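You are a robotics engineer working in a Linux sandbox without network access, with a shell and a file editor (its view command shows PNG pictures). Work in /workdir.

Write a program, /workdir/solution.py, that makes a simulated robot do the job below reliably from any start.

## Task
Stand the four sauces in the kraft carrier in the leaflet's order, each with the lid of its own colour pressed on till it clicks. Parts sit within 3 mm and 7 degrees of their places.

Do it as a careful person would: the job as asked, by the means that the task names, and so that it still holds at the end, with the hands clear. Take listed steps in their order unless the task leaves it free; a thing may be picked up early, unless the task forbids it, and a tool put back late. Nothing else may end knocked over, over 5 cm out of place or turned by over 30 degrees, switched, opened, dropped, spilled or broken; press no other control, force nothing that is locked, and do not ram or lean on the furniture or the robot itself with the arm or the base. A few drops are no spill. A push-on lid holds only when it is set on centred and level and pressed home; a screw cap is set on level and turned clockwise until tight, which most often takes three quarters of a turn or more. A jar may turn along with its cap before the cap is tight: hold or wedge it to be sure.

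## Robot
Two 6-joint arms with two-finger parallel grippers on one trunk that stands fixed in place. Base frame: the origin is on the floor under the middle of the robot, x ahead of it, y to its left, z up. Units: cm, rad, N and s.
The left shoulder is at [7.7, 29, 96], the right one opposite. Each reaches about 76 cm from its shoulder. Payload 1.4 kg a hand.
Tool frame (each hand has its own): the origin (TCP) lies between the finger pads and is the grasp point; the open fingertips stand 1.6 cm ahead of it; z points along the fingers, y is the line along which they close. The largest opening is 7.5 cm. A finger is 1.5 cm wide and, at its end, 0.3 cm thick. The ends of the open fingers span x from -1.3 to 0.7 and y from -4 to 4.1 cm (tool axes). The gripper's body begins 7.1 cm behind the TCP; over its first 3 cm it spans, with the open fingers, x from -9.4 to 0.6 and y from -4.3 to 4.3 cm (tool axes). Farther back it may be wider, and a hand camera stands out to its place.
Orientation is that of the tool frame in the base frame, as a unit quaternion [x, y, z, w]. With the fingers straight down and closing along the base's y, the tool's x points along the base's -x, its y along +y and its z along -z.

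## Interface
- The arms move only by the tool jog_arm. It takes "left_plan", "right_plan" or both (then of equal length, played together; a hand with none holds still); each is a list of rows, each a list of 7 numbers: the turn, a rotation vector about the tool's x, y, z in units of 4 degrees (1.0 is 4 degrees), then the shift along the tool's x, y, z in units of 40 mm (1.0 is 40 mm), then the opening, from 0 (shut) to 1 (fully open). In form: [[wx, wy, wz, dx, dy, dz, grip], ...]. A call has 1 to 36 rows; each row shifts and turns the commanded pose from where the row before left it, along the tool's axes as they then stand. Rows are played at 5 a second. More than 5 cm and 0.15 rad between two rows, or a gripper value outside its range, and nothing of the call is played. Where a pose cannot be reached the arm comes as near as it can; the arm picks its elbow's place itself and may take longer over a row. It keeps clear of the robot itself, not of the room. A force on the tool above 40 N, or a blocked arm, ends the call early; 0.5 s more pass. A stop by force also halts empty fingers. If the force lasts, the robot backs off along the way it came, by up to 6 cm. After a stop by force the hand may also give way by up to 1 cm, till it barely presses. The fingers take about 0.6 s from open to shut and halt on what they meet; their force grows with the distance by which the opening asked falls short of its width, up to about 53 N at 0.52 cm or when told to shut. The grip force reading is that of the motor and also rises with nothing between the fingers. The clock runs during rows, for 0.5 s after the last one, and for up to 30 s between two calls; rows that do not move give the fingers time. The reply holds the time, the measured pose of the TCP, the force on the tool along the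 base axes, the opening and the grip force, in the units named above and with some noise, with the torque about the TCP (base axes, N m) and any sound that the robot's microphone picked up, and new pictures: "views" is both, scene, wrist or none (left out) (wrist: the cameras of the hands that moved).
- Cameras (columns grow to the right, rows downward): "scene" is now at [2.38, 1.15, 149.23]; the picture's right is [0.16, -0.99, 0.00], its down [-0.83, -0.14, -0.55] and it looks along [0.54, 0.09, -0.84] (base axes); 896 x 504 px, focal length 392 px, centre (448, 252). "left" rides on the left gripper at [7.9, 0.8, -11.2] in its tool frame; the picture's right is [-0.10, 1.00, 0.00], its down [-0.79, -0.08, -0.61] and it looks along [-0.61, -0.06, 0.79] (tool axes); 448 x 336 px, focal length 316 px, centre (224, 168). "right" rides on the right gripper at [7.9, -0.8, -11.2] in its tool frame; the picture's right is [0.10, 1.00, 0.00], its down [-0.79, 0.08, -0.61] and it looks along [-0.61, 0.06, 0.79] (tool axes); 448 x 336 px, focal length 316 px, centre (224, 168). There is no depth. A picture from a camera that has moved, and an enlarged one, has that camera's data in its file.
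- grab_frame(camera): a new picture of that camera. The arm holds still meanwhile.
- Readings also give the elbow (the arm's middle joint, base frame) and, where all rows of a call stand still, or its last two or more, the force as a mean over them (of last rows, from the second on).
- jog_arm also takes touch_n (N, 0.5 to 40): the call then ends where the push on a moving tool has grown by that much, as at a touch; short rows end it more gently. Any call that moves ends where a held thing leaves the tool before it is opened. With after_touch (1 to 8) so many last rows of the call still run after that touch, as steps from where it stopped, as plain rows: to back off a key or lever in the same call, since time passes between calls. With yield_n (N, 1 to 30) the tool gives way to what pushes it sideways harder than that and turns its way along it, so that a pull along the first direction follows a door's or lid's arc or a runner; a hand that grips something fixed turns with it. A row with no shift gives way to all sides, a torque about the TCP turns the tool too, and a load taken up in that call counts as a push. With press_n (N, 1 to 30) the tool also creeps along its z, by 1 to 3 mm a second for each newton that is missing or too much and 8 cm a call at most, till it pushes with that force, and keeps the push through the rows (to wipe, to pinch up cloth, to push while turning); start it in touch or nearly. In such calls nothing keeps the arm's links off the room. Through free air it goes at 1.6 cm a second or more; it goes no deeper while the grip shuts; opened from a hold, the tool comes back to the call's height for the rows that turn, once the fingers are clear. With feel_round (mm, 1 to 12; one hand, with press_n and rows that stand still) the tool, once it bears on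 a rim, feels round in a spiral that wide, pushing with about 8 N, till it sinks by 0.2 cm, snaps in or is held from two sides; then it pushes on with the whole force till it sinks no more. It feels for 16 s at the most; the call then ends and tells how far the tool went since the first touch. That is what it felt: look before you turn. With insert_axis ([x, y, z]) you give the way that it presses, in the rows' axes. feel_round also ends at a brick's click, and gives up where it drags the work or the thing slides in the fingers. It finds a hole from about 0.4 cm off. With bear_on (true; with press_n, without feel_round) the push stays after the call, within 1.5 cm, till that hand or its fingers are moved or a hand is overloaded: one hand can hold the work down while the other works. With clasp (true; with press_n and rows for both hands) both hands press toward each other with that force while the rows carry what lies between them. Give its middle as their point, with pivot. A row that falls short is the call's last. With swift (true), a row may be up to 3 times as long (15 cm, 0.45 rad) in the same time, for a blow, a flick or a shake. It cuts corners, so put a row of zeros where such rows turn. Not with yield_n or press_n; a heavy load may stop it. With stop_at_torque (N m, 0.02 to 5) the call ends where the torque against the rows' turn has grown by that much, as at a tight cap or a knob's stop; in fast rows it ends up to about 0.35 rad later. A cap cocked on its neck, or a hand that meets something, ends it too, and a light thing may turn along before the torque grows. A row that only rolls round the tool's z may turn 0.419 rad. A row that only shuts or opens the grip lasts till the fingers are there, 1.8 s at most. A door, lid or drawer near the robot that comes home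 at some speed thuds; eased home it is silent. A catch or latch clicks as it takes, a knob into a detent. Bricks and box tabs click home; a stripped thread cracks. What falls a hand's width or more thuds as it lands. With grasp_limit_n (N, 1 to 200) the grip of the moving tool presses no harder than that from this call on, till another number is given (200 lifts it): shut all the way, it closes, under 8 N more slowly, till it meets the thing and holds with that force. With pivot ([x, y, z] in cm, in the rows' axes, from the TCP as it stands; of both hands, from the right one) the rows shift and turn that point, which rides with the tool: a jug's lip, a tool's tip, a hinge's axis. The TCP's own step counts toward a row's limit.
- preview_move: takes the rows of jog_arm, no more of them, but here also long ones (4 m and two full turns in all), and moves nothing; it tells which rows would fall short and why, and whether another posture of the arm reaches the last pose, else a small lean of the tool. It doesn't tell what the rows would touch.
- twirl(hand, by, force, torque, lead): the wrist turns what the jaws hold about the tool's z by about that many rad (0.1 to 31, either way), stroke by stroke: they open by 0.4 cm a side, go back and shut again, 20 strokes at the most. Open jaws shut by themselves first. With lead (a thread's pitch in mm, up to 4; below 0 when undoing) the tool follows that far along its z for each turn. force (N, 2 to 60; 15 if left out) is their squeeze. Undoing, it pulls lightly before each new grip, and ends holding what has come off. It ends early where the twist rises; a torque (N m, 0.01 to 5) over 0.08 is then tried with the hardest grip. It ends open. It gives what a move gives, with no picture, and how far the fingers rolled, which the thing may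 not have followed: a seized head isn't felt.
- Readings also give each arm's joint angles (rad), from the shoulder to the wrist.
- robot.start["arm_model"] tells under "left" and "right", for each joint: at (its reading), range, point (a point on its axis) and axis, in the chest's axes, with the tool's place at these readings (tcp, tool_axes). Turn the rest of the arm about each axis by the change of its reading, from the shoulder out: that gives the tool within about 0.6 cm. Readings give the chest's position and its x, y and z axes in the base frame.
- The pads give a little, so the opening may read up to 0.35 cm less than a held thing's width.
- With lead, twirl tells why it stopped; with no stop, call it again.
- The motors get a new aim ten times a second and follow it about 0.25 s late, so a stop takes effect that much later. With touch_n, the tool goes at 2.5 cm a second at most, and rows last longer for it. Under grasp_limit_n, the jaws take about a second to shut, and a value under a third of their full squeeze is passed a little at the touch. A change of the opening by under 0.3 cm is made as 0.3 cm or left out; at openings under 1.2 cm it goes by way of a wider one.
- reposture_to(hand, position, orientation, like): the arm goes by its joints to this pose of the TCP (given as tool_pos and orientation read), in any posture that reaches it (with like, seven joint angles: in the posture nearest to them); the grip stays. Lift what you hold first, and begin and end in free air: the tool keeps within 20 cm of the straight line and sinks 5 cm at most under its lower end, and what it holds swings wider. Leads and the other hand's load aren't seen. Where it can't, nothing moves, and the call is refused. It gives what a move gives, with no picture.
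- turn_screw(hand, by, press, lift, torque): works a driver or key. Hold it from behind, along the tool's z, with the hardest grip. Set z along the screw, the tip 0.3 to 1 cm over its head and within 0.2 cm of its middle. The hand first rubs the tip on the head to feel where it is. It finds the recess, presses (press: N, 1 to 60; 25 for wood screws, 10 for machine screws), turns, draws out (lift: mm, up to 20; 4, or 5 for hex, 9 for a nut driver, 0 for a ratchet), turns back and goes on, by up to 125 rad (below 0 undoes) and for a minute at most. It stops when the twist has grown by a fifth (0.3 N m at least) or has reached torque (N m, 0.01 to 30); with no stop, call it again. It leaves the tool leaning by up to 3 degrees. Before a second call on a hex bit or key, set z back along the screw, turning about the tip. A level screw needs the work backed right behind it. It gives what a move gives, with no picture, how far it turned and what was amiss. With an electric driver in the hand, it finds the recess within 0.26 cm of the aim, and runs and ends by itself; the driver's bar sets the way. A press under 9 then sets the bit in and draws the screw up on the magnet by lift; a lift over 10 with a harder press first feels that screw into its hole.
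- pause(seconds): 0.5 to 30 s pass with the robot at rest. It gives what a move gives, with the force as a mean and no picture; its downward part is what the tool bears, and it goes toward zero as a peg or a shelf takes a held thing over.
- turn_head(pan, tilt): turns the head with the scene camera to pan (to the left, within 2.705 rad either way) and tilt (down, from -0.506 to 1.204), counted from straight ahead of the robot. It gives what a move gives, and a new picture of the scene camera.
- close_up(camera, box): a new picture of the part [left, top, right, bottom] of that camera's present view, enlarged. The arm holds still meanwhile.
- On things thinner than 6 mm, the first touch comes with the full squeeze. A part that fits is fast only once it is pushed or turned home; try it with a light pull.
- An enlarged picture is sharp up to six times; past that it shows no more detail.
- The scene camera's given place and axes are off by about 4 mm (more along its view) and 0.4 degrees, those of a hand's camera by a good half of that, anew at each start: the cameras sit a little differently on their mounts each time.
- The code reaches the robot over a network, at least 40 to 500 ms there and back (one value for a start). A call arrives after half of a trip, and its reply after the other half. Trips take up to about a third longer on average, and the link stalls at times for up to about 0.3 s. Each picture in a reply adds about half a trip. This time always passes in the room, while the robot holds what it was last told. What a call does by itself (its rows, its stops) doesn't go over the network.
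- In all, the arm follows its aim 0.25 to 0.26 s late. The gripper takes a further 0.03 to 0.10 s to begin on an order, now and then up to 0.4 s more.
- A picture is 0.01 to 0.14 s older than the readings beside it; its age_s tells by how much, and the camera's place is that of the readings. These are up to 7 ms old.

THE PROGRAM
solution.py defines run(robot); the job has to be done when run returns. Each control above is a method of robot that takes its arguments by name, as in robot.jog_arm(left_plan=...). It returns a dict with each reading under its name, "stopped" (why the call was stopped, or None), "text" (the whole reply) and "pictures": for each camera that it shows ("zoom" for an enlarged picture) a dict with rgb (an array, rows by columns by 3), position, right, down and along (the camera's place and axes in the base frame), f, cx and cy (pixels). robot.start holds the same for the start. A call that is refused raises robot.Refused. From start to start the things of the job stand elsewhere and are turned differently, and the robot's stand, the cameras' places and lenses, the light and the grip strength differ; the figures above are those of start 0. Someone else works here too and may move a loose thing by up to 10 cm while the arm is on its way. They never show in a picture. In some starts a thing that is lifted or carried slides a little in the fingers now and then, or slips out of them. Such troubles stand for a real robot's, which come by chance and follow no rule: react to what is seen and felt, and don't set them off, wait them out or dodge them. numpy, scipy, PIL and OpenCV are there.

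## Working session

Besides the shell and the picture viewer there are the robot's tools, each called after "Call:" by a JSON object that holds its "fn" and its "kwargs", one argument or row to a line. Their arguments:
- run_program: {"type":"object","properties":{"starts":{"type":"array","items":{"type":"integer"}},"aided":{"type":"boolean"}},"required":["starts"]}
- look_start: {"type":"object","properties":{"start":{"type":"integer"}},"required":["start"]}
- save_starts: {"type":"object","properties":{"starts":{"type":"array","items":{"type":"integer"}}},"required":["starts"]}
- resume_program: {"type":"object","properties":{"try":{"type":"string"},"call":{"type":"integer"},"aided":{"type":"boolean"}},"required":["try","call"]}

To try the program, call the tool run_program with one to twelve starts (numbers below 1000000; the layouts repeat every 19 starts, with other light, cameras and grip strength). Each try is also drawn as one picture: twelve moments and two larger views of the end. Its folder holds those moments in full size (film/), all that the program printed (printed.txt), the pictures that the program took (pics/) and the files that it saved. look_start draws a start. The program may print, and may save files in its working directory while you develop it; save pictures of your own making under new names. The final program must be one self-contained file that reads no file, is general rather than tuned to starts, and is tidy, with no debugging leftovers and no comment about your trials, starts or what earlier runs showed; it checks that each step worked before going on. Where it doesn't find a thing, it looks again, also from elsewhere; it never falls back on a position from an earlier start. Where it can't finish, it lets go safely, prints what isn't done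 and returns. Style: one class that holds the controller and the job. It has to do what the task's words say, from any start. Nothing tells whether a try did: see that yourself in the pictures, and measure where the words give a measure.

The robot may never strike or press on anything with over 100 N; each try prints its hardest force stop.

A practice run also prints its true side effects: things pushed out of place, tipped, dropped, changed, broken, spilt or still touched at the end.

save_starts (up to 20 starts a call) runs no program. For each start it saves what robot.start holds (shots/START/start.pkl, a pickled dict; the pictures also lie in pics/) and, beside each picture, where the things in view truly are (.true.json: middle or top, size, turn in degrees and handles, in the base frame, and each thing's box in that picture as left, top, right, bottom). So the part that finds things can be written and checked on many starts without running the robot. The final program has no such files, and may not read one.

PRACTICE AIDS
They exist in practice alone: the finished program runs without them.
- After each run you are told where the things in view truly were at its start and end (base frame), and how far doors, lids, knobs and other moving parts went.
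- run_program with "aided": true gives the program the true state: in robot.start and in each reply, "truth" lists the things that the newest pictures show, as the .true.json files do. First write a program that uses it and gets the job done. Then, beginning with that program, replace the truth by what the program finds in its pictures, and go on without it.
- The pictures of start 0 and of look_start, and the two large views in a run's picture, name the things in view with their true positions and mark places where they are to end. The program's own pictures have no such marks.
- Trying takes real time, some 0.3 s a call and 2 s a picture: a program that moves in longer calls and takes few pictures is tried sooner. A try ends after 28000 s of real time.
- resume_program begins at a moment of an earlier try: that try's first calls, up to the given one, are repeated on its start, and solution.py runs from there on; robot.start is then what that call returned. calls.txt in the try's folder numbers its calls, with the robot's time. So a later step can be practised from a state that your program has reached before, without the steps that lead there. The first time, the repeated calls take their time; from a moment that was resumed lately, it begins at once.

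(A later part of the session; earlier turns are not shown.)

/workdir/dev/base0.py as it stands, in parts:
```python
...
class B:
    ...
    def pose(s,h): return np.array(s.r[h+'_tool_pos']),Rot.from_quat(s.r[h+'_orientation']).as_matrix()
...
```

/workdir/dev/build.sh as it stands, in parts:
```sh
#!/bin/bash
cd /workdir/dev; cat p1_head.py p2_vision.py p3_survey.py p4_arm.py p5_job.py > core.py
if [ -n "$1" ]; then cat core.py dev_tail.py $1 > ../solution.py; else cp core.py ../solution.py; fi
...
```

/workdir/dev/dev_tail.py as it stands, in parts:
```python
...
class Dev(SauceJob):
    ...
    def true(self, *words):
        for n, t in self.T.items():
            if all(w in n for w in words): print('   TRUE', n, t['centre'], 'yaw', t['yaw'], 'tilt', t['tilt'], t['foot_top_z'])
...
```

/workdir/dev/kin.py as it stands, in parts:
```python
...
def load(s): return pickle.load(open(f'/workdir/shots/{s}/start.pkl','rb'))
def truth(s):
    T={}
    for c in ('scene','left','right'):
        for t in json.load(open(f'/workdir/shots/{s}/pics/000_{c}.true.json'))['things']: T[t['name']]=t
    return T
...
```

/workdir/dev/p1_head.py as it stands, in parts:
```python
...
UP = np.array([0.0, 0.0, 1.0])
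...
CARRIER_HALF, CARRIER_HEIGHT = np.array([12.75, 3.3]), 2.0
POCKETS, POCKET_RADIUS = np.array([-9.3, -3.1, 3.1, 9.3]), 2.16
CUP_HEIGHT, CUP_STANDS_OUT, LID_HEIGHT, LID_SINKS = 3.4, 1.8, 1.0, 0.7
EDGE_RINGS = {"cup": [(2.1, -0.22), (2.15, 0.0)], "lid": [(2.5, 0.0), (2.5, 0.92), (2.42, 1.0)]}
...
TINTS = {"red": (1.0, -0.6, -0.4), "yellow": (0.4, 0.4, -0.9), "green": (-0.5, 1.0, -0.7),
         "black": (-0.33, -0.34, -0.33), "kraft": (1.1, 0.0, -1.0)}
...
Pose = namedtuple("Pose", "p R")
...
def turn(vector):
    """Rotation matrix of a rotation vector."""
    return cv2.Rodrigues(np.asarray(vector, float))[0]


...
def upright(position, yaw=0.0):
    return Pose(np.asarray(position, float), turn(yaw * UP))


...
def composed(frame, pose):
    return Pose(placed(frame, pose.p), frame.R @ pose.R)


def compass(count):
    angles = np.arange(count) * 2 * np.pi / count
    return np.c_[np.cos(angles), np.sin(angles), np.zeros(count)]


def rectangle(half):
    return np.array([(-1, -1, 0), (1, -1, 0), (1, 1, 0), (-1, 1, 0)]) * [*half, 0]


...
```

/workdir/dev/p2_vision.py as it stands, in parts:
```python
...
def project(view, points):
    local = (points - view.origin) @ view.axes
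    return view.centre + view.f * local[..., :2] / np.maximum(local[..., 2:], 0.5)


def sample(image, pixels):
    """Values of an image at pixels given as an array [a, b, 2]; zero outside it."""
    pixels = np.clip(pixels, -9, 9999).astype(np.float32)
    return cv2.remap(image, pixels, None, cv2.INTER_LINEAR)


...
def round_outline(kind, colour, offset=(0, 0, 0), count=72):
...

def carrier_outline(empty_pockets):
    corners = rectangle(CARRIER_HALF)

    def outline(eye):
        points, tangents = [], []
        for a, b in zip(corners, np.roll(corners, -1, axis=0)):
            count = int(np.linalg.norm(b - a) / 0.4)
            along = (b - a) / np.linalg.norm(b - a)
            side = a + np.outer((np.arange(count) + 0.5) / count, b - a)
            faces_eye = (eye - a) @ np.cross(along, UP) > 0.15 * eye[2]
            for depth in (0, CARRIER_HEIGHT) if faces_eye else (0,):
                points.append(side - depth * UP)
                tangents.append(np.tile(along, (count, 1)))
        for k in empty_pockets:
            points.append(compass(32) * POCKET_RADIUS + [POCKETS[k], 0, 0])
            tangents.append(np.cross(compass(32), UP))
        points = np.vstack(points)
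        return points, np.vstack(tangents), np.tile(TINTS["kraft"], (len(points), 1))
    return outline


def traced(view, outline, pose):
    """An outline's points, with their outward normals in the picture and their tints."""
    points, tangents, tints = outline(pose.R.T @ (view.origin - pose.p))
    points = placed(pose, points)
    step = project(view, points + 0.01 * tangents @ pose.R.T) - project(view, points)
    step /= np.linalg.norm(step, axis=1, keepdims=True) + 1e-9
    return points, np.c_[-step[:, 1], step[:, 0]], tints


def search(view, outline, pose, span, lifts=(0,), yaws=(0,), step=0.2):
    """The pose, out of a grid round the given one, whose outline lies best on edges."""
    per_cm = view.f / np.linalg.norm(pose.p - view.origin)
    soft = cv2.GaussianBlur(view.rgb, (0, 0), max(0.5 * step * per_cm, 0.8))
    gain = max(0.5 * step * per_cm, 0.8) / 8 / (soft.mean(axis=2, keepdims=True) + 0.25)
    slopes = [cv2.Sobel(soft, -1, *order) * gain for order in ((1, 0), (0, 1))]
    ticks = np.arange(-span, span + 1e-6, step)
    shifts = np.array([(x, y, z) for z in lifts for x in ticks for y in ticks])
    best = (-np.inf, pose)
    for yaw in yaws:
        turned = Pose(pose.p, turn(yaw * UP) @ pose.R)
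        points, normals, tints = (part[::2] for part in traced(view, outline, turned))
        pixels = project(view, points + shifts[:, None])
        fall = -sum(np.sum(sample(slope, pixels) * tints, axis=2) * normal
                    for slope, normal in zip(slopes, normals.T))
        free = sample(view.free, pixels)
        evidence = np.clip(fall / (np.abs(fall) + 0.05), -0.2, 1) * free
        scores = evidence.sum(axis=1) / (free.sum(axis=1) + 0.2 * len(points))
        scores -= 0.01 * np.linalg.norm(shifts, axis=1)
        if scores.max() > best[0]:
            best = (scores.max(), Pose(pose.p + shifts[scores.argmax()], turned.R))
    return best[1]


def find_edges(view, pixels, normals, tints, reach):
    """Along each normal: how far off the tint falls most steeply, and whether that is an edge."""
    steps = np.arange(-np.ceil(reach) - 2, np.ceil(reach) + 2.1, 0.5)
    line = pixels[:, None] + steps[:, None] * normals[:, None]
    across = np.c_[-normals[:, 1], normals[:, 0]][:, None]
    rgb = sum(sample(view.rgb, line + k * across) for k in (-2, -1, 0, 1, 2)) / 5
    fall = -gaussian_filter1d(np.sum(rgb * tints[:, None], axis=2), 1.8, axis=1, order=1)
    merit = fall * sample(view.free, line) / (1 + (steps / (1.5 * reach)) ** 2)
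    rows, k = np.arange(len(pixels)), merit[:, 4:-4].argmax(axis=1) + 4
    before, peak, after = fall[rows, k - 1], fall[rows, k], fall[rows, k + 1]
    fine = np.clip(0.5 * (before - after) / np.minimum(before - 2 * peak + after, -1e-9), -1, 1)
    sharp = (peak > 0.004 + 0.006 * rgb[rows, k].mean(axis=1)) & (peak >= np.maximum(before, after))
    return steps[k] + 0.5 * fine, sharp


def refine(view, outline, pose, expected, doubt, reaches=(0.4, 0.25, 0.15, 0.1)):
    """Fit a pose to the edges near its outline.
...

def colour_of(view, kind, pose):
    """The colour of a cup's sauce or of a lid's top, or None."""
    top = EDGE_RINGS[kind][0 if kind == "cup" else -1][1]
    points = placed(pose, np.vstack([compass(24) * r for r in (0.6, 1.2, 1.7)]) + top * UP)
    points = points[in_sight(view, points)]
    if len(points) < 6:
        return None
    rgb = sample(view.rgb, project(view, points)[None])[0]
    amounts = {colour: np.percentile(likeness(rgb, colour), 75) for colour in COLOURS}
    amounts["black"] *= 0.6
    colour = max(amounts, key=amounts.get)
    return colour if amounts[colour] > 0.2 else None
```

View /workdir/pics/a.png

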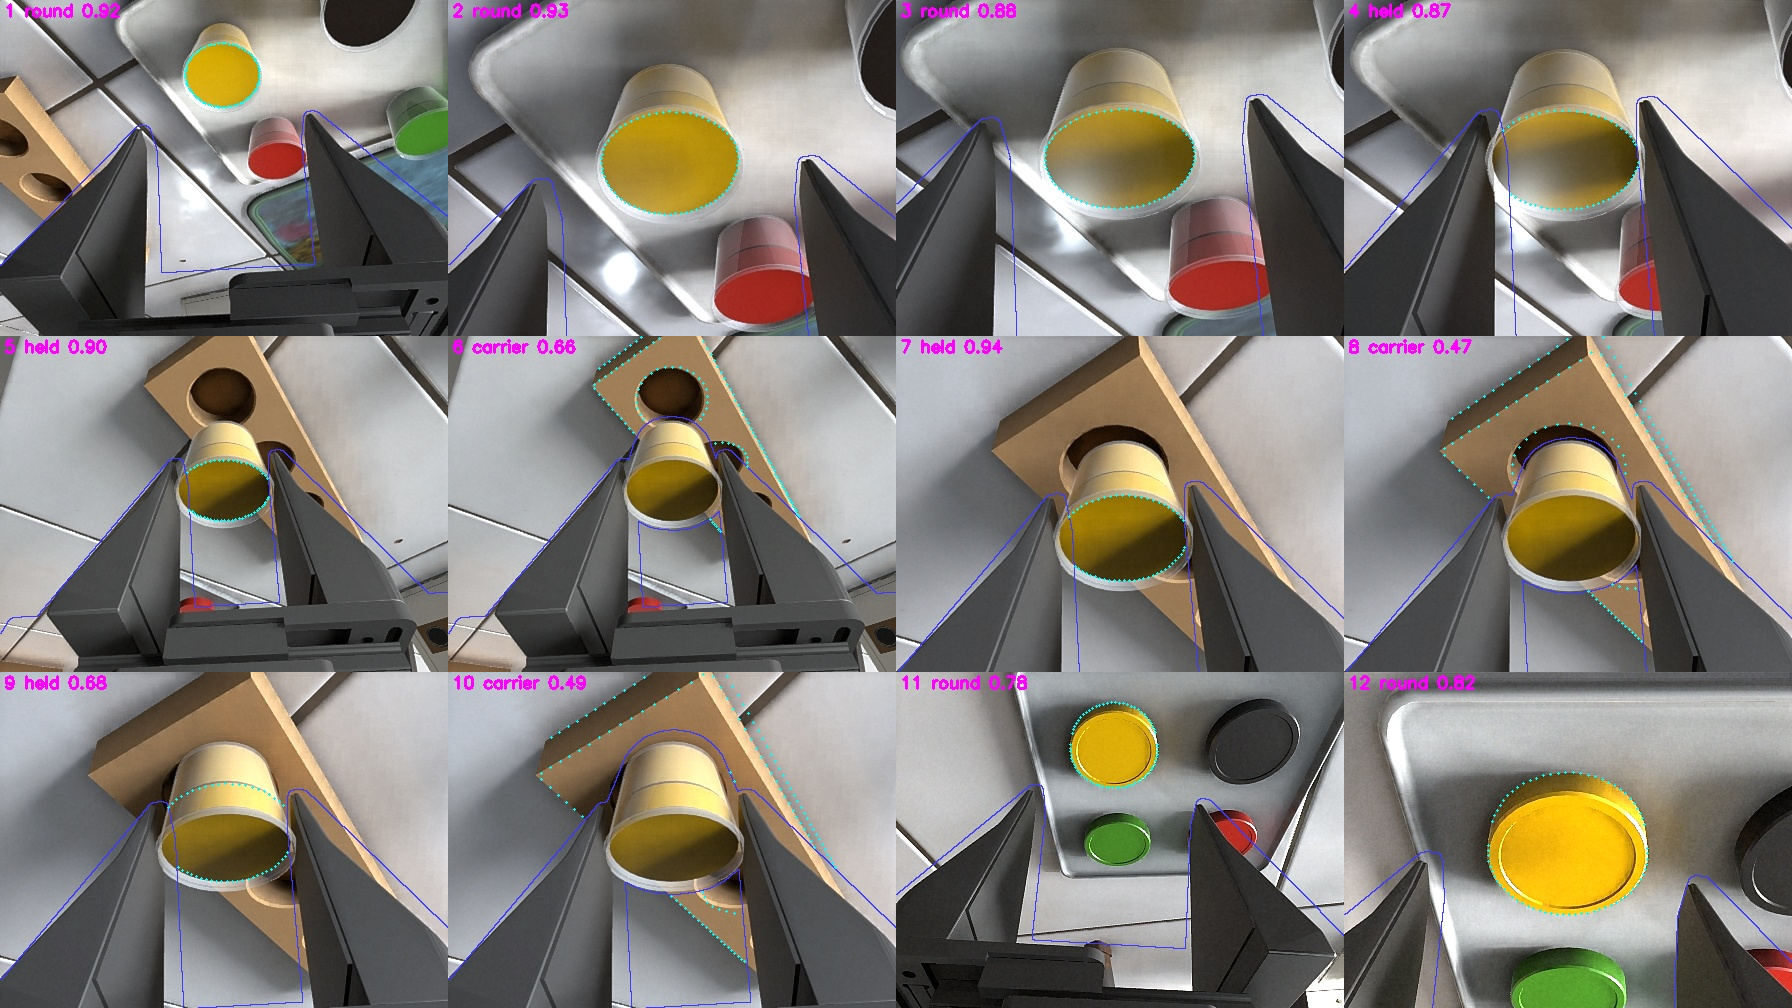

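View /workdir/start0/pics/000_scene.png

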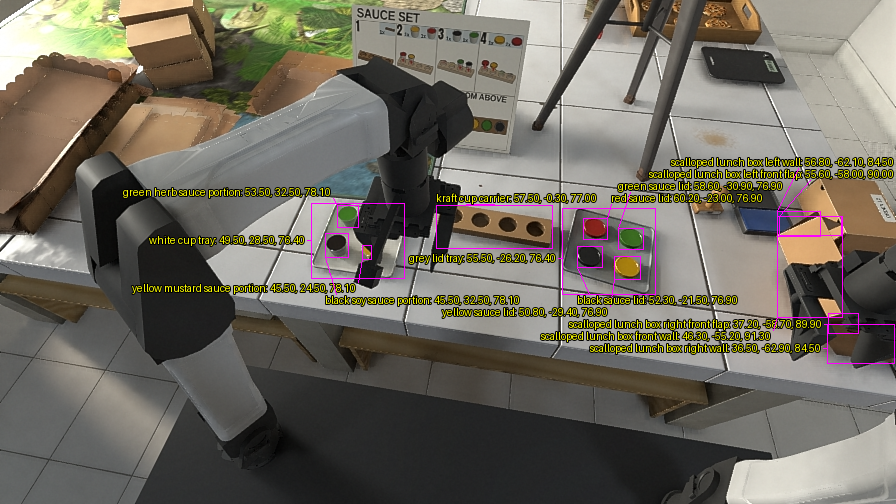

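```bash
cd /workdir; cat dev/kin.py | head -30; python3 - <<'E'
import pickle,json,numpy as np
s=pickle.load(open('shots/0/start.pkl','rb'))
print(s['arm_model']['left']['range'])
t=json.load(open('shots/0/pics/000_scene.true.json'))
print(json.dumps(t)[:2500])
E
ls pics | head -50; nproc
```

```text
import numpy as np, pickle, json
from scipy.spatial.transform import Rotation as Rot
def load(s): return pickle.load(open(f'/workdir/shots/{s}/start.pkl','rb'))
def truth(s):
    T={}
    for c in ('scene','left','right'):
        for t in json.load(open(f'/workdir/shots/{s}/pics/000_{c}.true.json'))['things']: T[t['name']]=t
    return T
def rot(v): return Rot.from_rotvec(v).as_matrix()
class Arm:
    def __init__(s,start,hand):
        m=start['arm_model'][hand]; k=[0,1,3,4,5,6]
        s.at=np.array(m['at'])[k]; s.rng=np.array(m['range'])[k]
        s.pt=np.array(m['point'])[k]+np.array(start['chest position']); s.ax=np.array(m['axis'])[k]
        s.ax/=np.linalg.norm(s.ax,axis=1)[:,None]
        s.tcp=np.array(m['tcp'])+np.array(start['chest position']); s.R0=np.array(m['tool_axes']).T
    def fk(s,q):
        R=np.eye(3);t=np.zeros(3);P=[];A=[]
        for i in range(6):
            p=R@s.pt[i]+t;a=R@s.ax[i];P.append(p);A.append(a)
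            Q=rot(a*(q[i]-s.at[i]));R=Q@R;t=Q@(t-p)+p
        return R@s.tcp+t,R@s.R0,np.array(P),np.array(A)
    def ik(s,p,R,q0=None):
        q=s.at.copy() if q0 is None else np.array(q0)
        for it in range(60):
            x,Q,P,A=s.fk(q)
            e=np.r_[p-x,20*Rot.from_matrix(R@Q.T).as_rotvec()]
            if np.linalg.norm(e)<0.01:break
            J=np.vstack([np.cross(A,x-P).T,20*A.T])
            d=np.linalg.solve(J.T@J+1.0*np.eye(6),J.T@e)
[[-2.58309, 3.01942], [-1.53589, 2.05949], [0.0, 0.0], [0.03491, 3.05433], [-1.53589, 1.53589], [0.03491, 3.10669], [-2.05949, 2.05949]]
{"time_s": 0.0, "things": [{"name": "kraft cup carrier", "centre": [57.5, -0.3, 77.0], "size": [25.5, 6.6, 2.0], "yaw": -93.0, "tilt": 0, "foot_top_z": [76.0, 78.0], "box": [436, 205, 552, 248]}, {"name": "yellow mustard sauce portion", "centre": [45.5, 24.5, 78.1], "size": [4.6, 4.6, 3.4], "yaw": -90.0, "tilt": 0, "foot_top_z": [76.4, 79.8], "box": [362, 245, 371, 259]}, {"name": "green herb sauce portion", "centre": [53.5, 32.5, 78.1], "size": [4.6, 4.6, 3.4], "yaw": -90.0, "tilt": 0, "foot_top_z": [76.4, 79.8], "box": [337, 205, 358, 227]}, {"name": "black soy sauce portion", "centre": [45.5, 32.5, 78.1], "size": [4.6, 4.6, 3.4], "yaw": -90.0, "tilt": 0, "foot_top_z": [76.4, 79.8], "box": [325, 233, 348, 257]}, {"name": "red sauce lid", "centre": [60.2, -23.0, 76.9], "size": [5.0, 5.0, 1.0], "yaw": -101.0, "tilt": 0, "foot_top_z": [76.4, 77.4], "box": [583, 218, 607, 239]}, {"name": "yellow sauce lid", "centre": [50.8, -29.4, 76.9], "size": [5.0, 5.0, 1.0], "yaw": -101.0, "tilt": 0, "foot_top_z": [76.4, 77.4], "box": [614, 256, 640, 279]}, {"name": "green sauce lid", "centre": [58.6, -30.9, 76.9], "size": [5.0, 5.0, 1.0], "yaw": -101.0, "tilt": 0, "foot_top_z": [76.4, 77.4], "box":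 [618, 228, 643, 249]}, {"name": "black sauce lid", "centre": [52.3, -21.5, 76.9], "size": [5.0, 5.0, 1.0], "yaw": -101.0, "tilt": 0, "foot_top_z": [76.4, 77.4], "box": [577, 246, 602, 267]}, {"name": "scalloped lunch box right front flap", "centre": [37.2, -58.7, 89.9], "moves": "turns", "axis": [0.02, -0.41, 0.91], "pivot": [37.6, -55.6, 91.3], "now": 82.6, "shut_open": [0.0, 90.0], "box": [828, 313, 858, 333]}, {"name": "scalloped lunch box front wall", "centre": [46.3, -55.2, 91.3], "handles": [[46.4, -56.3, 93.8]], "moves": "turns", "axis": [1.0, 0.04, 0.0], "pivot": [46.2, -53.8, 88.0], "now": 71.9, "shut_open": [0.0, 90.0], "box": [777, 216, 842, 317]}, {"name": "scalloped lunch box right wall", "centre": [36.5, -62.9, 84.5], "handles": [[35.5, -64.7, 86.4]], "moves": "turns", "axis": [-0.03, 0.74, 0.67], "pivot": [37.7, -60.7, 82.0], "now": 69.4, "shut_open": [0.0, 90.0], "box": [827, 324, 894, 363]}, {"name": "scalloped lunch box left front flap", "centre": [55.6, -58.0, 90.0], "moves": "turns", "axis": [-0.02, 0.41, -0.91], "pivot": [55.0, -54.9, 91.3], "now": 82.5, "shut_open": [0.0, 90.0], "box": [779, 216, 841, 235]}, {"name": "white cup tray", "centre": [49.5, 28.5, 76.4], "size": [18.0, 18.0, 0.8], "yaw": -90.0, "tilt": 0, "foot_top_z": [76.0, 76.8], "box": [311
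a.png
b.png
m0.png
m12.png
m16.png
m4.png
m8.png
2
```

```bash
cd /workdir/dev; python3 - <<'E'
from kin import *
for s in range(19):
    T=truth(s); c=T['kraft cup carrier']
    tr=[(n,t['centre'][:2],t['yaw']) for n,t in T.items() if 'tray' in n]
    print(s,c['centre'],c['yaw'],tr)
E
```

```text
0 [57.5, -0.3, 77.0] -93.0 [('white cup tray', [49.5, 28.5], -90.0), ('grey lid tray', [55.5, -26.2], -101.0)]
1 [47.6, -1.0, 77.0] 29.0 [('white cup tray', [38.6, 21.9], -90.0), ('grey lid tray', [43.6, -30.7], -91.0)]
2 [44.8, 3.2, 77.0] -3.0 [('white cup tray', [37.0, 27.8], -85.0), ('grey lid tray', [44.7, -27.2], -94.0)]
3 [40.1, -10.4, 77.0] 1.0 [('white cup tray', [38.8, 11.8], -80.0), ('grey lid tray', [45.4, -41.8], -108.0)]
4 [43.9, 4.8, 77.0] -151.0 [('white cup tray', [32.9, 34.2], -86.0), ('grey lid tray', [42.4, -22.0], -87.0)]
5 [55.9, -5.2, 77.0] -49.0 [('white cup tray', [42.1, 23.3], -96.0), ('grey lid tray', [49.1, -29.0], -94.0)]
6 [46.6, -6.6, 77.0] 161.0 [('white cup tray', [44.8, 18.0], -90.0), ('grey lid tray', [50.7, -35.3], -99.0)]
7 [55.3, -2.3, 77.0] -16.0 [('white cup tray', [44.8, 23.0], -90.0), ('grey lid tray', [49.5, -31.8], -95.0)]
8 [41.8, 1.2, 77.0] -167.0 [('white cup tray', [34.6, 25.5], -94.0), ('grey lid tray', [40.4, -26.4], -100.0)]
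9 [35.9, -9.0, 77.0] -17.0 [('grey lid tray', [39.9, -36.4], -93.0), ('white cup tray', [34.0, 17.7], -99.0)]
10 [52.9, -7.7, 77.0] -1.0 [('grey lid tray', [49.1, -39.8], -95.0), ('white cup tray', [44.6, 14.1], -93.0)]
11 [42.5, -0.1, 77.0] -9.0 [('grey lid tray', [46.4, -36.2], -90.0), ('white cup tray', [39.6, 17.8], -85.0)]
12 [49.6, -3.9, 77.0] 142.0 [('white cup tray', [39.9, 24.1], -91.0), ('grey lid tray', [45.5, -32.1], -88.0)]
13 [55.7, -0.8, 77.0] 148.0 [('white cup tray', [47.2, 22.1], -80.0), ('grey lid tray', [55.1, -32.0], -81.0)]
14 [42.1, 2.8, 77.0] 23.0 [('white cup tray', [39.0, 24.4], -96.0), ('grey lid tray', [44.5, -29.2], -92.0)]
15 [40.9, -7.0, 77.0] -172.0 [('white cup tray', [35.0, 16.0], -87.0), ('grey lid tray', [42.1, -36.2], -70.0)]
16 [51.2, -2.5, 77.0] -86.0 [('white cup tray', [37.9, 23.1], -90.0), ('grey lid tray', [46.7, -30.3], -74.0)]
17 [52.3, -7.2, 77.0] 153.0 [('grey lid tray', [51.9, -42.1], -84.0), ('white cup tray', [44.7, 13.7], -93.0)]
18 [47.4, 3.0, 77.0] -179.0 [('grey lid tray', [45.0, -26.8], -82.0), ('white cup tray', [38.3, 27.0], -82.0)]
```

View /workdir/runs/008_start6/pics/004_zoom.png

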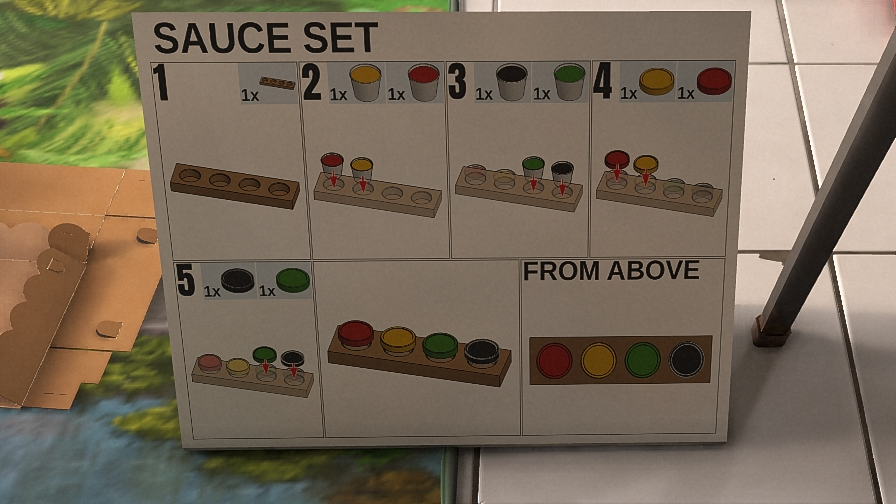

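```bash
cd /workdir/dev; cp -r /workdir/dev /workdir/dev_old; python3 - <<'E'
import re
s=open('p1_head.py').read()
s=s.replace("CUP_HEIGHT, CUP_STANDS_OUT, LID_HEIGHT, LID_SINKS = 3.4, 1.8, 1.0, 0.7","CUP_HEIGHT, LID_HEIGHT = 3.4, 1.0\nRADIUS, FOOT = {\"cup\": 2.3, \"lid\": 2.5}, {\"cup\": CUP_HEIGHT, \"lid\": 0.0}\nSEAT_HEIGHT = {\"cup\": 1.7, \"lid\": 0.9}")
s=s.replace("POCKETS, POCKET_RADIUS = np.array([-9.3, -3.1, 3.1, 9.3]), 2.16","POCKETS, POCKET_RADIUS = np.array([-9.3, -3.1, 3.1, 9.3]), 2.18")
s+='''

def seat_of(carrier, kind, pocket):
    return composed(carrier, upright([POCKETS[pocket], 0, SEAT_HEIGHT[kind]]))


def outside_box(pose, half, points):
    """How far points lie outside a rectangle on the table; negative inside it."""
    beyond = np.abs((np.asarray(points) - pose.p) @ pose.R)[..., :2] - half
    return np.linalg.norm(np.maximum(beyond, 0), axis=-1) + np.minimum(beyond.max(axis=-1), 0)
'''
open('p1_head.py','w').write(s)

s=open('p2_vision.py').read()
a=s.index("def carrier_outline(empty_pockets):"); b=s.index("def traced(")
s=s[:a]+'''def carrier_outline(contents):
    """The carrier with what it holds, given as {pocket: (kind, colour)}."""
    corners, ring = rectangle(CARRIER_HALF), compass(40)
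    rounds = {k: round_outline(kind, colour, (POCKETS[k], 0, SEAT_HEIGHT[kind]), 40)
              for k, (kind, colour) in contents.items()}

    def outline(eye):
        kraft = []
        for a, b in zip(corners, np.roll(corners, -1, axis=0)):
            count = int(np.linalg.norm(b - a) / 0.4)
            along = (b - a) / np.linalg.norm(b - a)
            side = a + np.outer((np.arange(count) + 0.5) / count, b - a)
            faces_eye = (eye - a) @ np.cross(along, UP) > 0.15 * eye[2]
            for depth in (0, CARRIER_HEIGHT) if faces_eye else (0,):
                kraft.append((side - depth * UP, np.tile(along, (count, 1))))
        kraft += [(ring * POCKET_RADIUS + [x, 0, 0], np.cross(ring, UP))
                  for k, x in enumerate(POCKETS) if k not in contents]
        parts = [(-1, (*edge, np.tile(TINTS["kraft"], (len(edge[0]), 1)))) for edge in kraft]
        parts += [(k, thing(eye)) for k, thing in rounds.items()]
        owners = np.concatenate([np.full(len(part[0]), k) for k, part in parts])
        points, tangents, tints = (np.vstack(column) for column in zip(*dict(enumerate(
            part for _, part in parts)).values()))
        shown = np.ones(len(points), bool)
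        for k, (kind, _) in contents.items():
            for height in np.linspace(0, 1.9, 5):
                rays = points + (eye - points) * (height - points[:, 2:]) / (eye[2] - points[:, 2:])
                covered = np.hypot(rays[:, 0] - POCKETS[k], rays[:, 1]) < RADIUS[kind] + 0.15
                shown &= ~covered | (owners == k) | (points[:, 2] > height)
        return points[shown], tangents[shown], tints[shown]
    return outline


'''+s[b:]
s=s.replace('''(np.vstack(column) for column in zip(*dict(enumerate(
            part for _, part in parts)).values()))''','''(np.vstack([part[k] for _, part in parts]) for k in range(3))''')
a=s.index("def search("); b=s.index("def find_edges(")
s=s[:a]+'''def search(view, outline, pose, span, yaws, step=0.2):
    """Poses round the given one whose outlines lie on edges, the best first."""
    ray = pose.p - view.origin
    blur = max(0.5 * step * view.f / np.linalg.norm(ray), 0.8)
    soft = cv2.GaussianBlur(view.rgb, (0, 0), blur)
    gain = blur / 8 / (soft.mean(axis=2, keepdims=True) + 0.25)
    slopes = [cv2.Sobel(soft, -1, *order) * gain for order in ((1, 0), (0, 1))]
    ray /= np.linalg.norm(ray)
    ticks = step * np.arange(-np.ceil(span / step), np.ceil(span / step) + 1)
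    shifts = np.array(list(itertools.product(ticks, ticks))) @ np.cross(ray, view.axes.T[:2])
    found = []
    for yaw, depth in itertools.product(yaws, np.linspace(-0.7, 0.7, 3 + 2 * (span > 1)) * span):
        moved = Pose(pose.p + depth * ray, turn(yaw * UP) @ pose.R)
        points, normals, tints = (part[::2] for part in traced(view, outline, moved))
        pixels = project(view, points + shifts[:, None])
        fall = -sum(np.sum(sample(slope, pixels) * tints, axis=2) * normal
                    for slope, normal in zip(slopes, normals.T))
        free = sample(view.free, pixels)
        evidence = np.clip(fall / (np.abs(fall) + 0.05), -0.2, 1) * free
        scores = evidence.sum(axis=1) / (free.sum(axis=1) + 0.2 * len(points))
        scores -= 0.01 * np.linalg.norm(shifts, axis=1)
        found.append((scores.max(), Pose(moved.p + shifts[scores.argmax()], moved.R)))
    return [pose for _, pose in sorted(found, key=lambda item: -item[0])]


'''+s[b:]
a=s.index("def colour_of(")
s=s[:a]+'''def locate(view, outline, expected, span, doubt, yaws=(0,)):
    """The best fit of an outline within a span of where it is expected."""
    guesses = [expected] + search(view, outline, expected, span, yaws)[:6]
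    fits = [refine(view, outline, guess, expected, doubt) for guess in guesses]
    return max(fits, key=lambda fit: fit.share * fit.seen / (fit.seen + 0.1))


'''+s[a:]
open('p2_vision.py','w').write(s)
E
python3 - <<'E'
import sys; sys.path.insert(0,'/workdir/dev')
from kin import *
for s in range(19):
    T=truth(s); lids=[t['centre'] for n,t in T.items() if 'sauce lid' in n]
    oth=[(n,t['centre']) for n,t in T.items() if 'sauce' not in n and 'tray' not in n and 'carrier' not in n]
    if lids and oth:
        d=min((np.hypot(l[0]-c[0],l[1]-c[1]),n,c) for l in lids for n,c in oth); print(s,round(d[0],1),d[1:], set(n.split(' box')[0] for n,c in oth))
E
```

```text
0 26.2 ('scalloped lunch box front wall', [46.3, -55.2, 91.3]) {'scalloped lunch'}
3 26.1 ('scalloped lunch box front wall', [36.3, -70.2, 91.3]) {'scalloped lunch'}
4 25.1 ('scalloped lunch box front wall', [31.3, -50.2, 91.3]) {'scalloped lunch'}
5 27.7 ('scalloped lunch box front wall', [41.3, -60.2, 91.3]) {'scalloped lunch'}
6 27.0 ('scalloped lunch box front wall', [41.3, -65.2, 91.3]) {'scalloped lunch'}
7 25.0 ('scalloped lunch box front wall', [41.3, -60.2, 91.3]) {'scalloped lunch'}
9 22.3 ('rubber stamp', [55.5, -59.5, 79.9]) {'rubber stamp'}
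10 26.9 ('scalloped lunch box front wall', [41.3, -70.2, 91.3]) {'scalloped lunch'}
11 25.8 ('scalloped lunch box front wall', [36.3, -65.2, 91.3]) {'scalloped lunch', 'sixth folded'}
13 24.2 ('scalloped lunch box front wall', [46.3, -60.2, 91.3]) {'scalloped lunch'}
16 26.1 ('scalloped lunch box front wall', [36.3, -60.2, 91.3]) {'scalloped lunch'}
17 24.7 ('scalloped lunch box front wall', [41.3, -70.2, 91.3]) {'scalloped lunch', 'seventh folded', 'sixth folded'}
```

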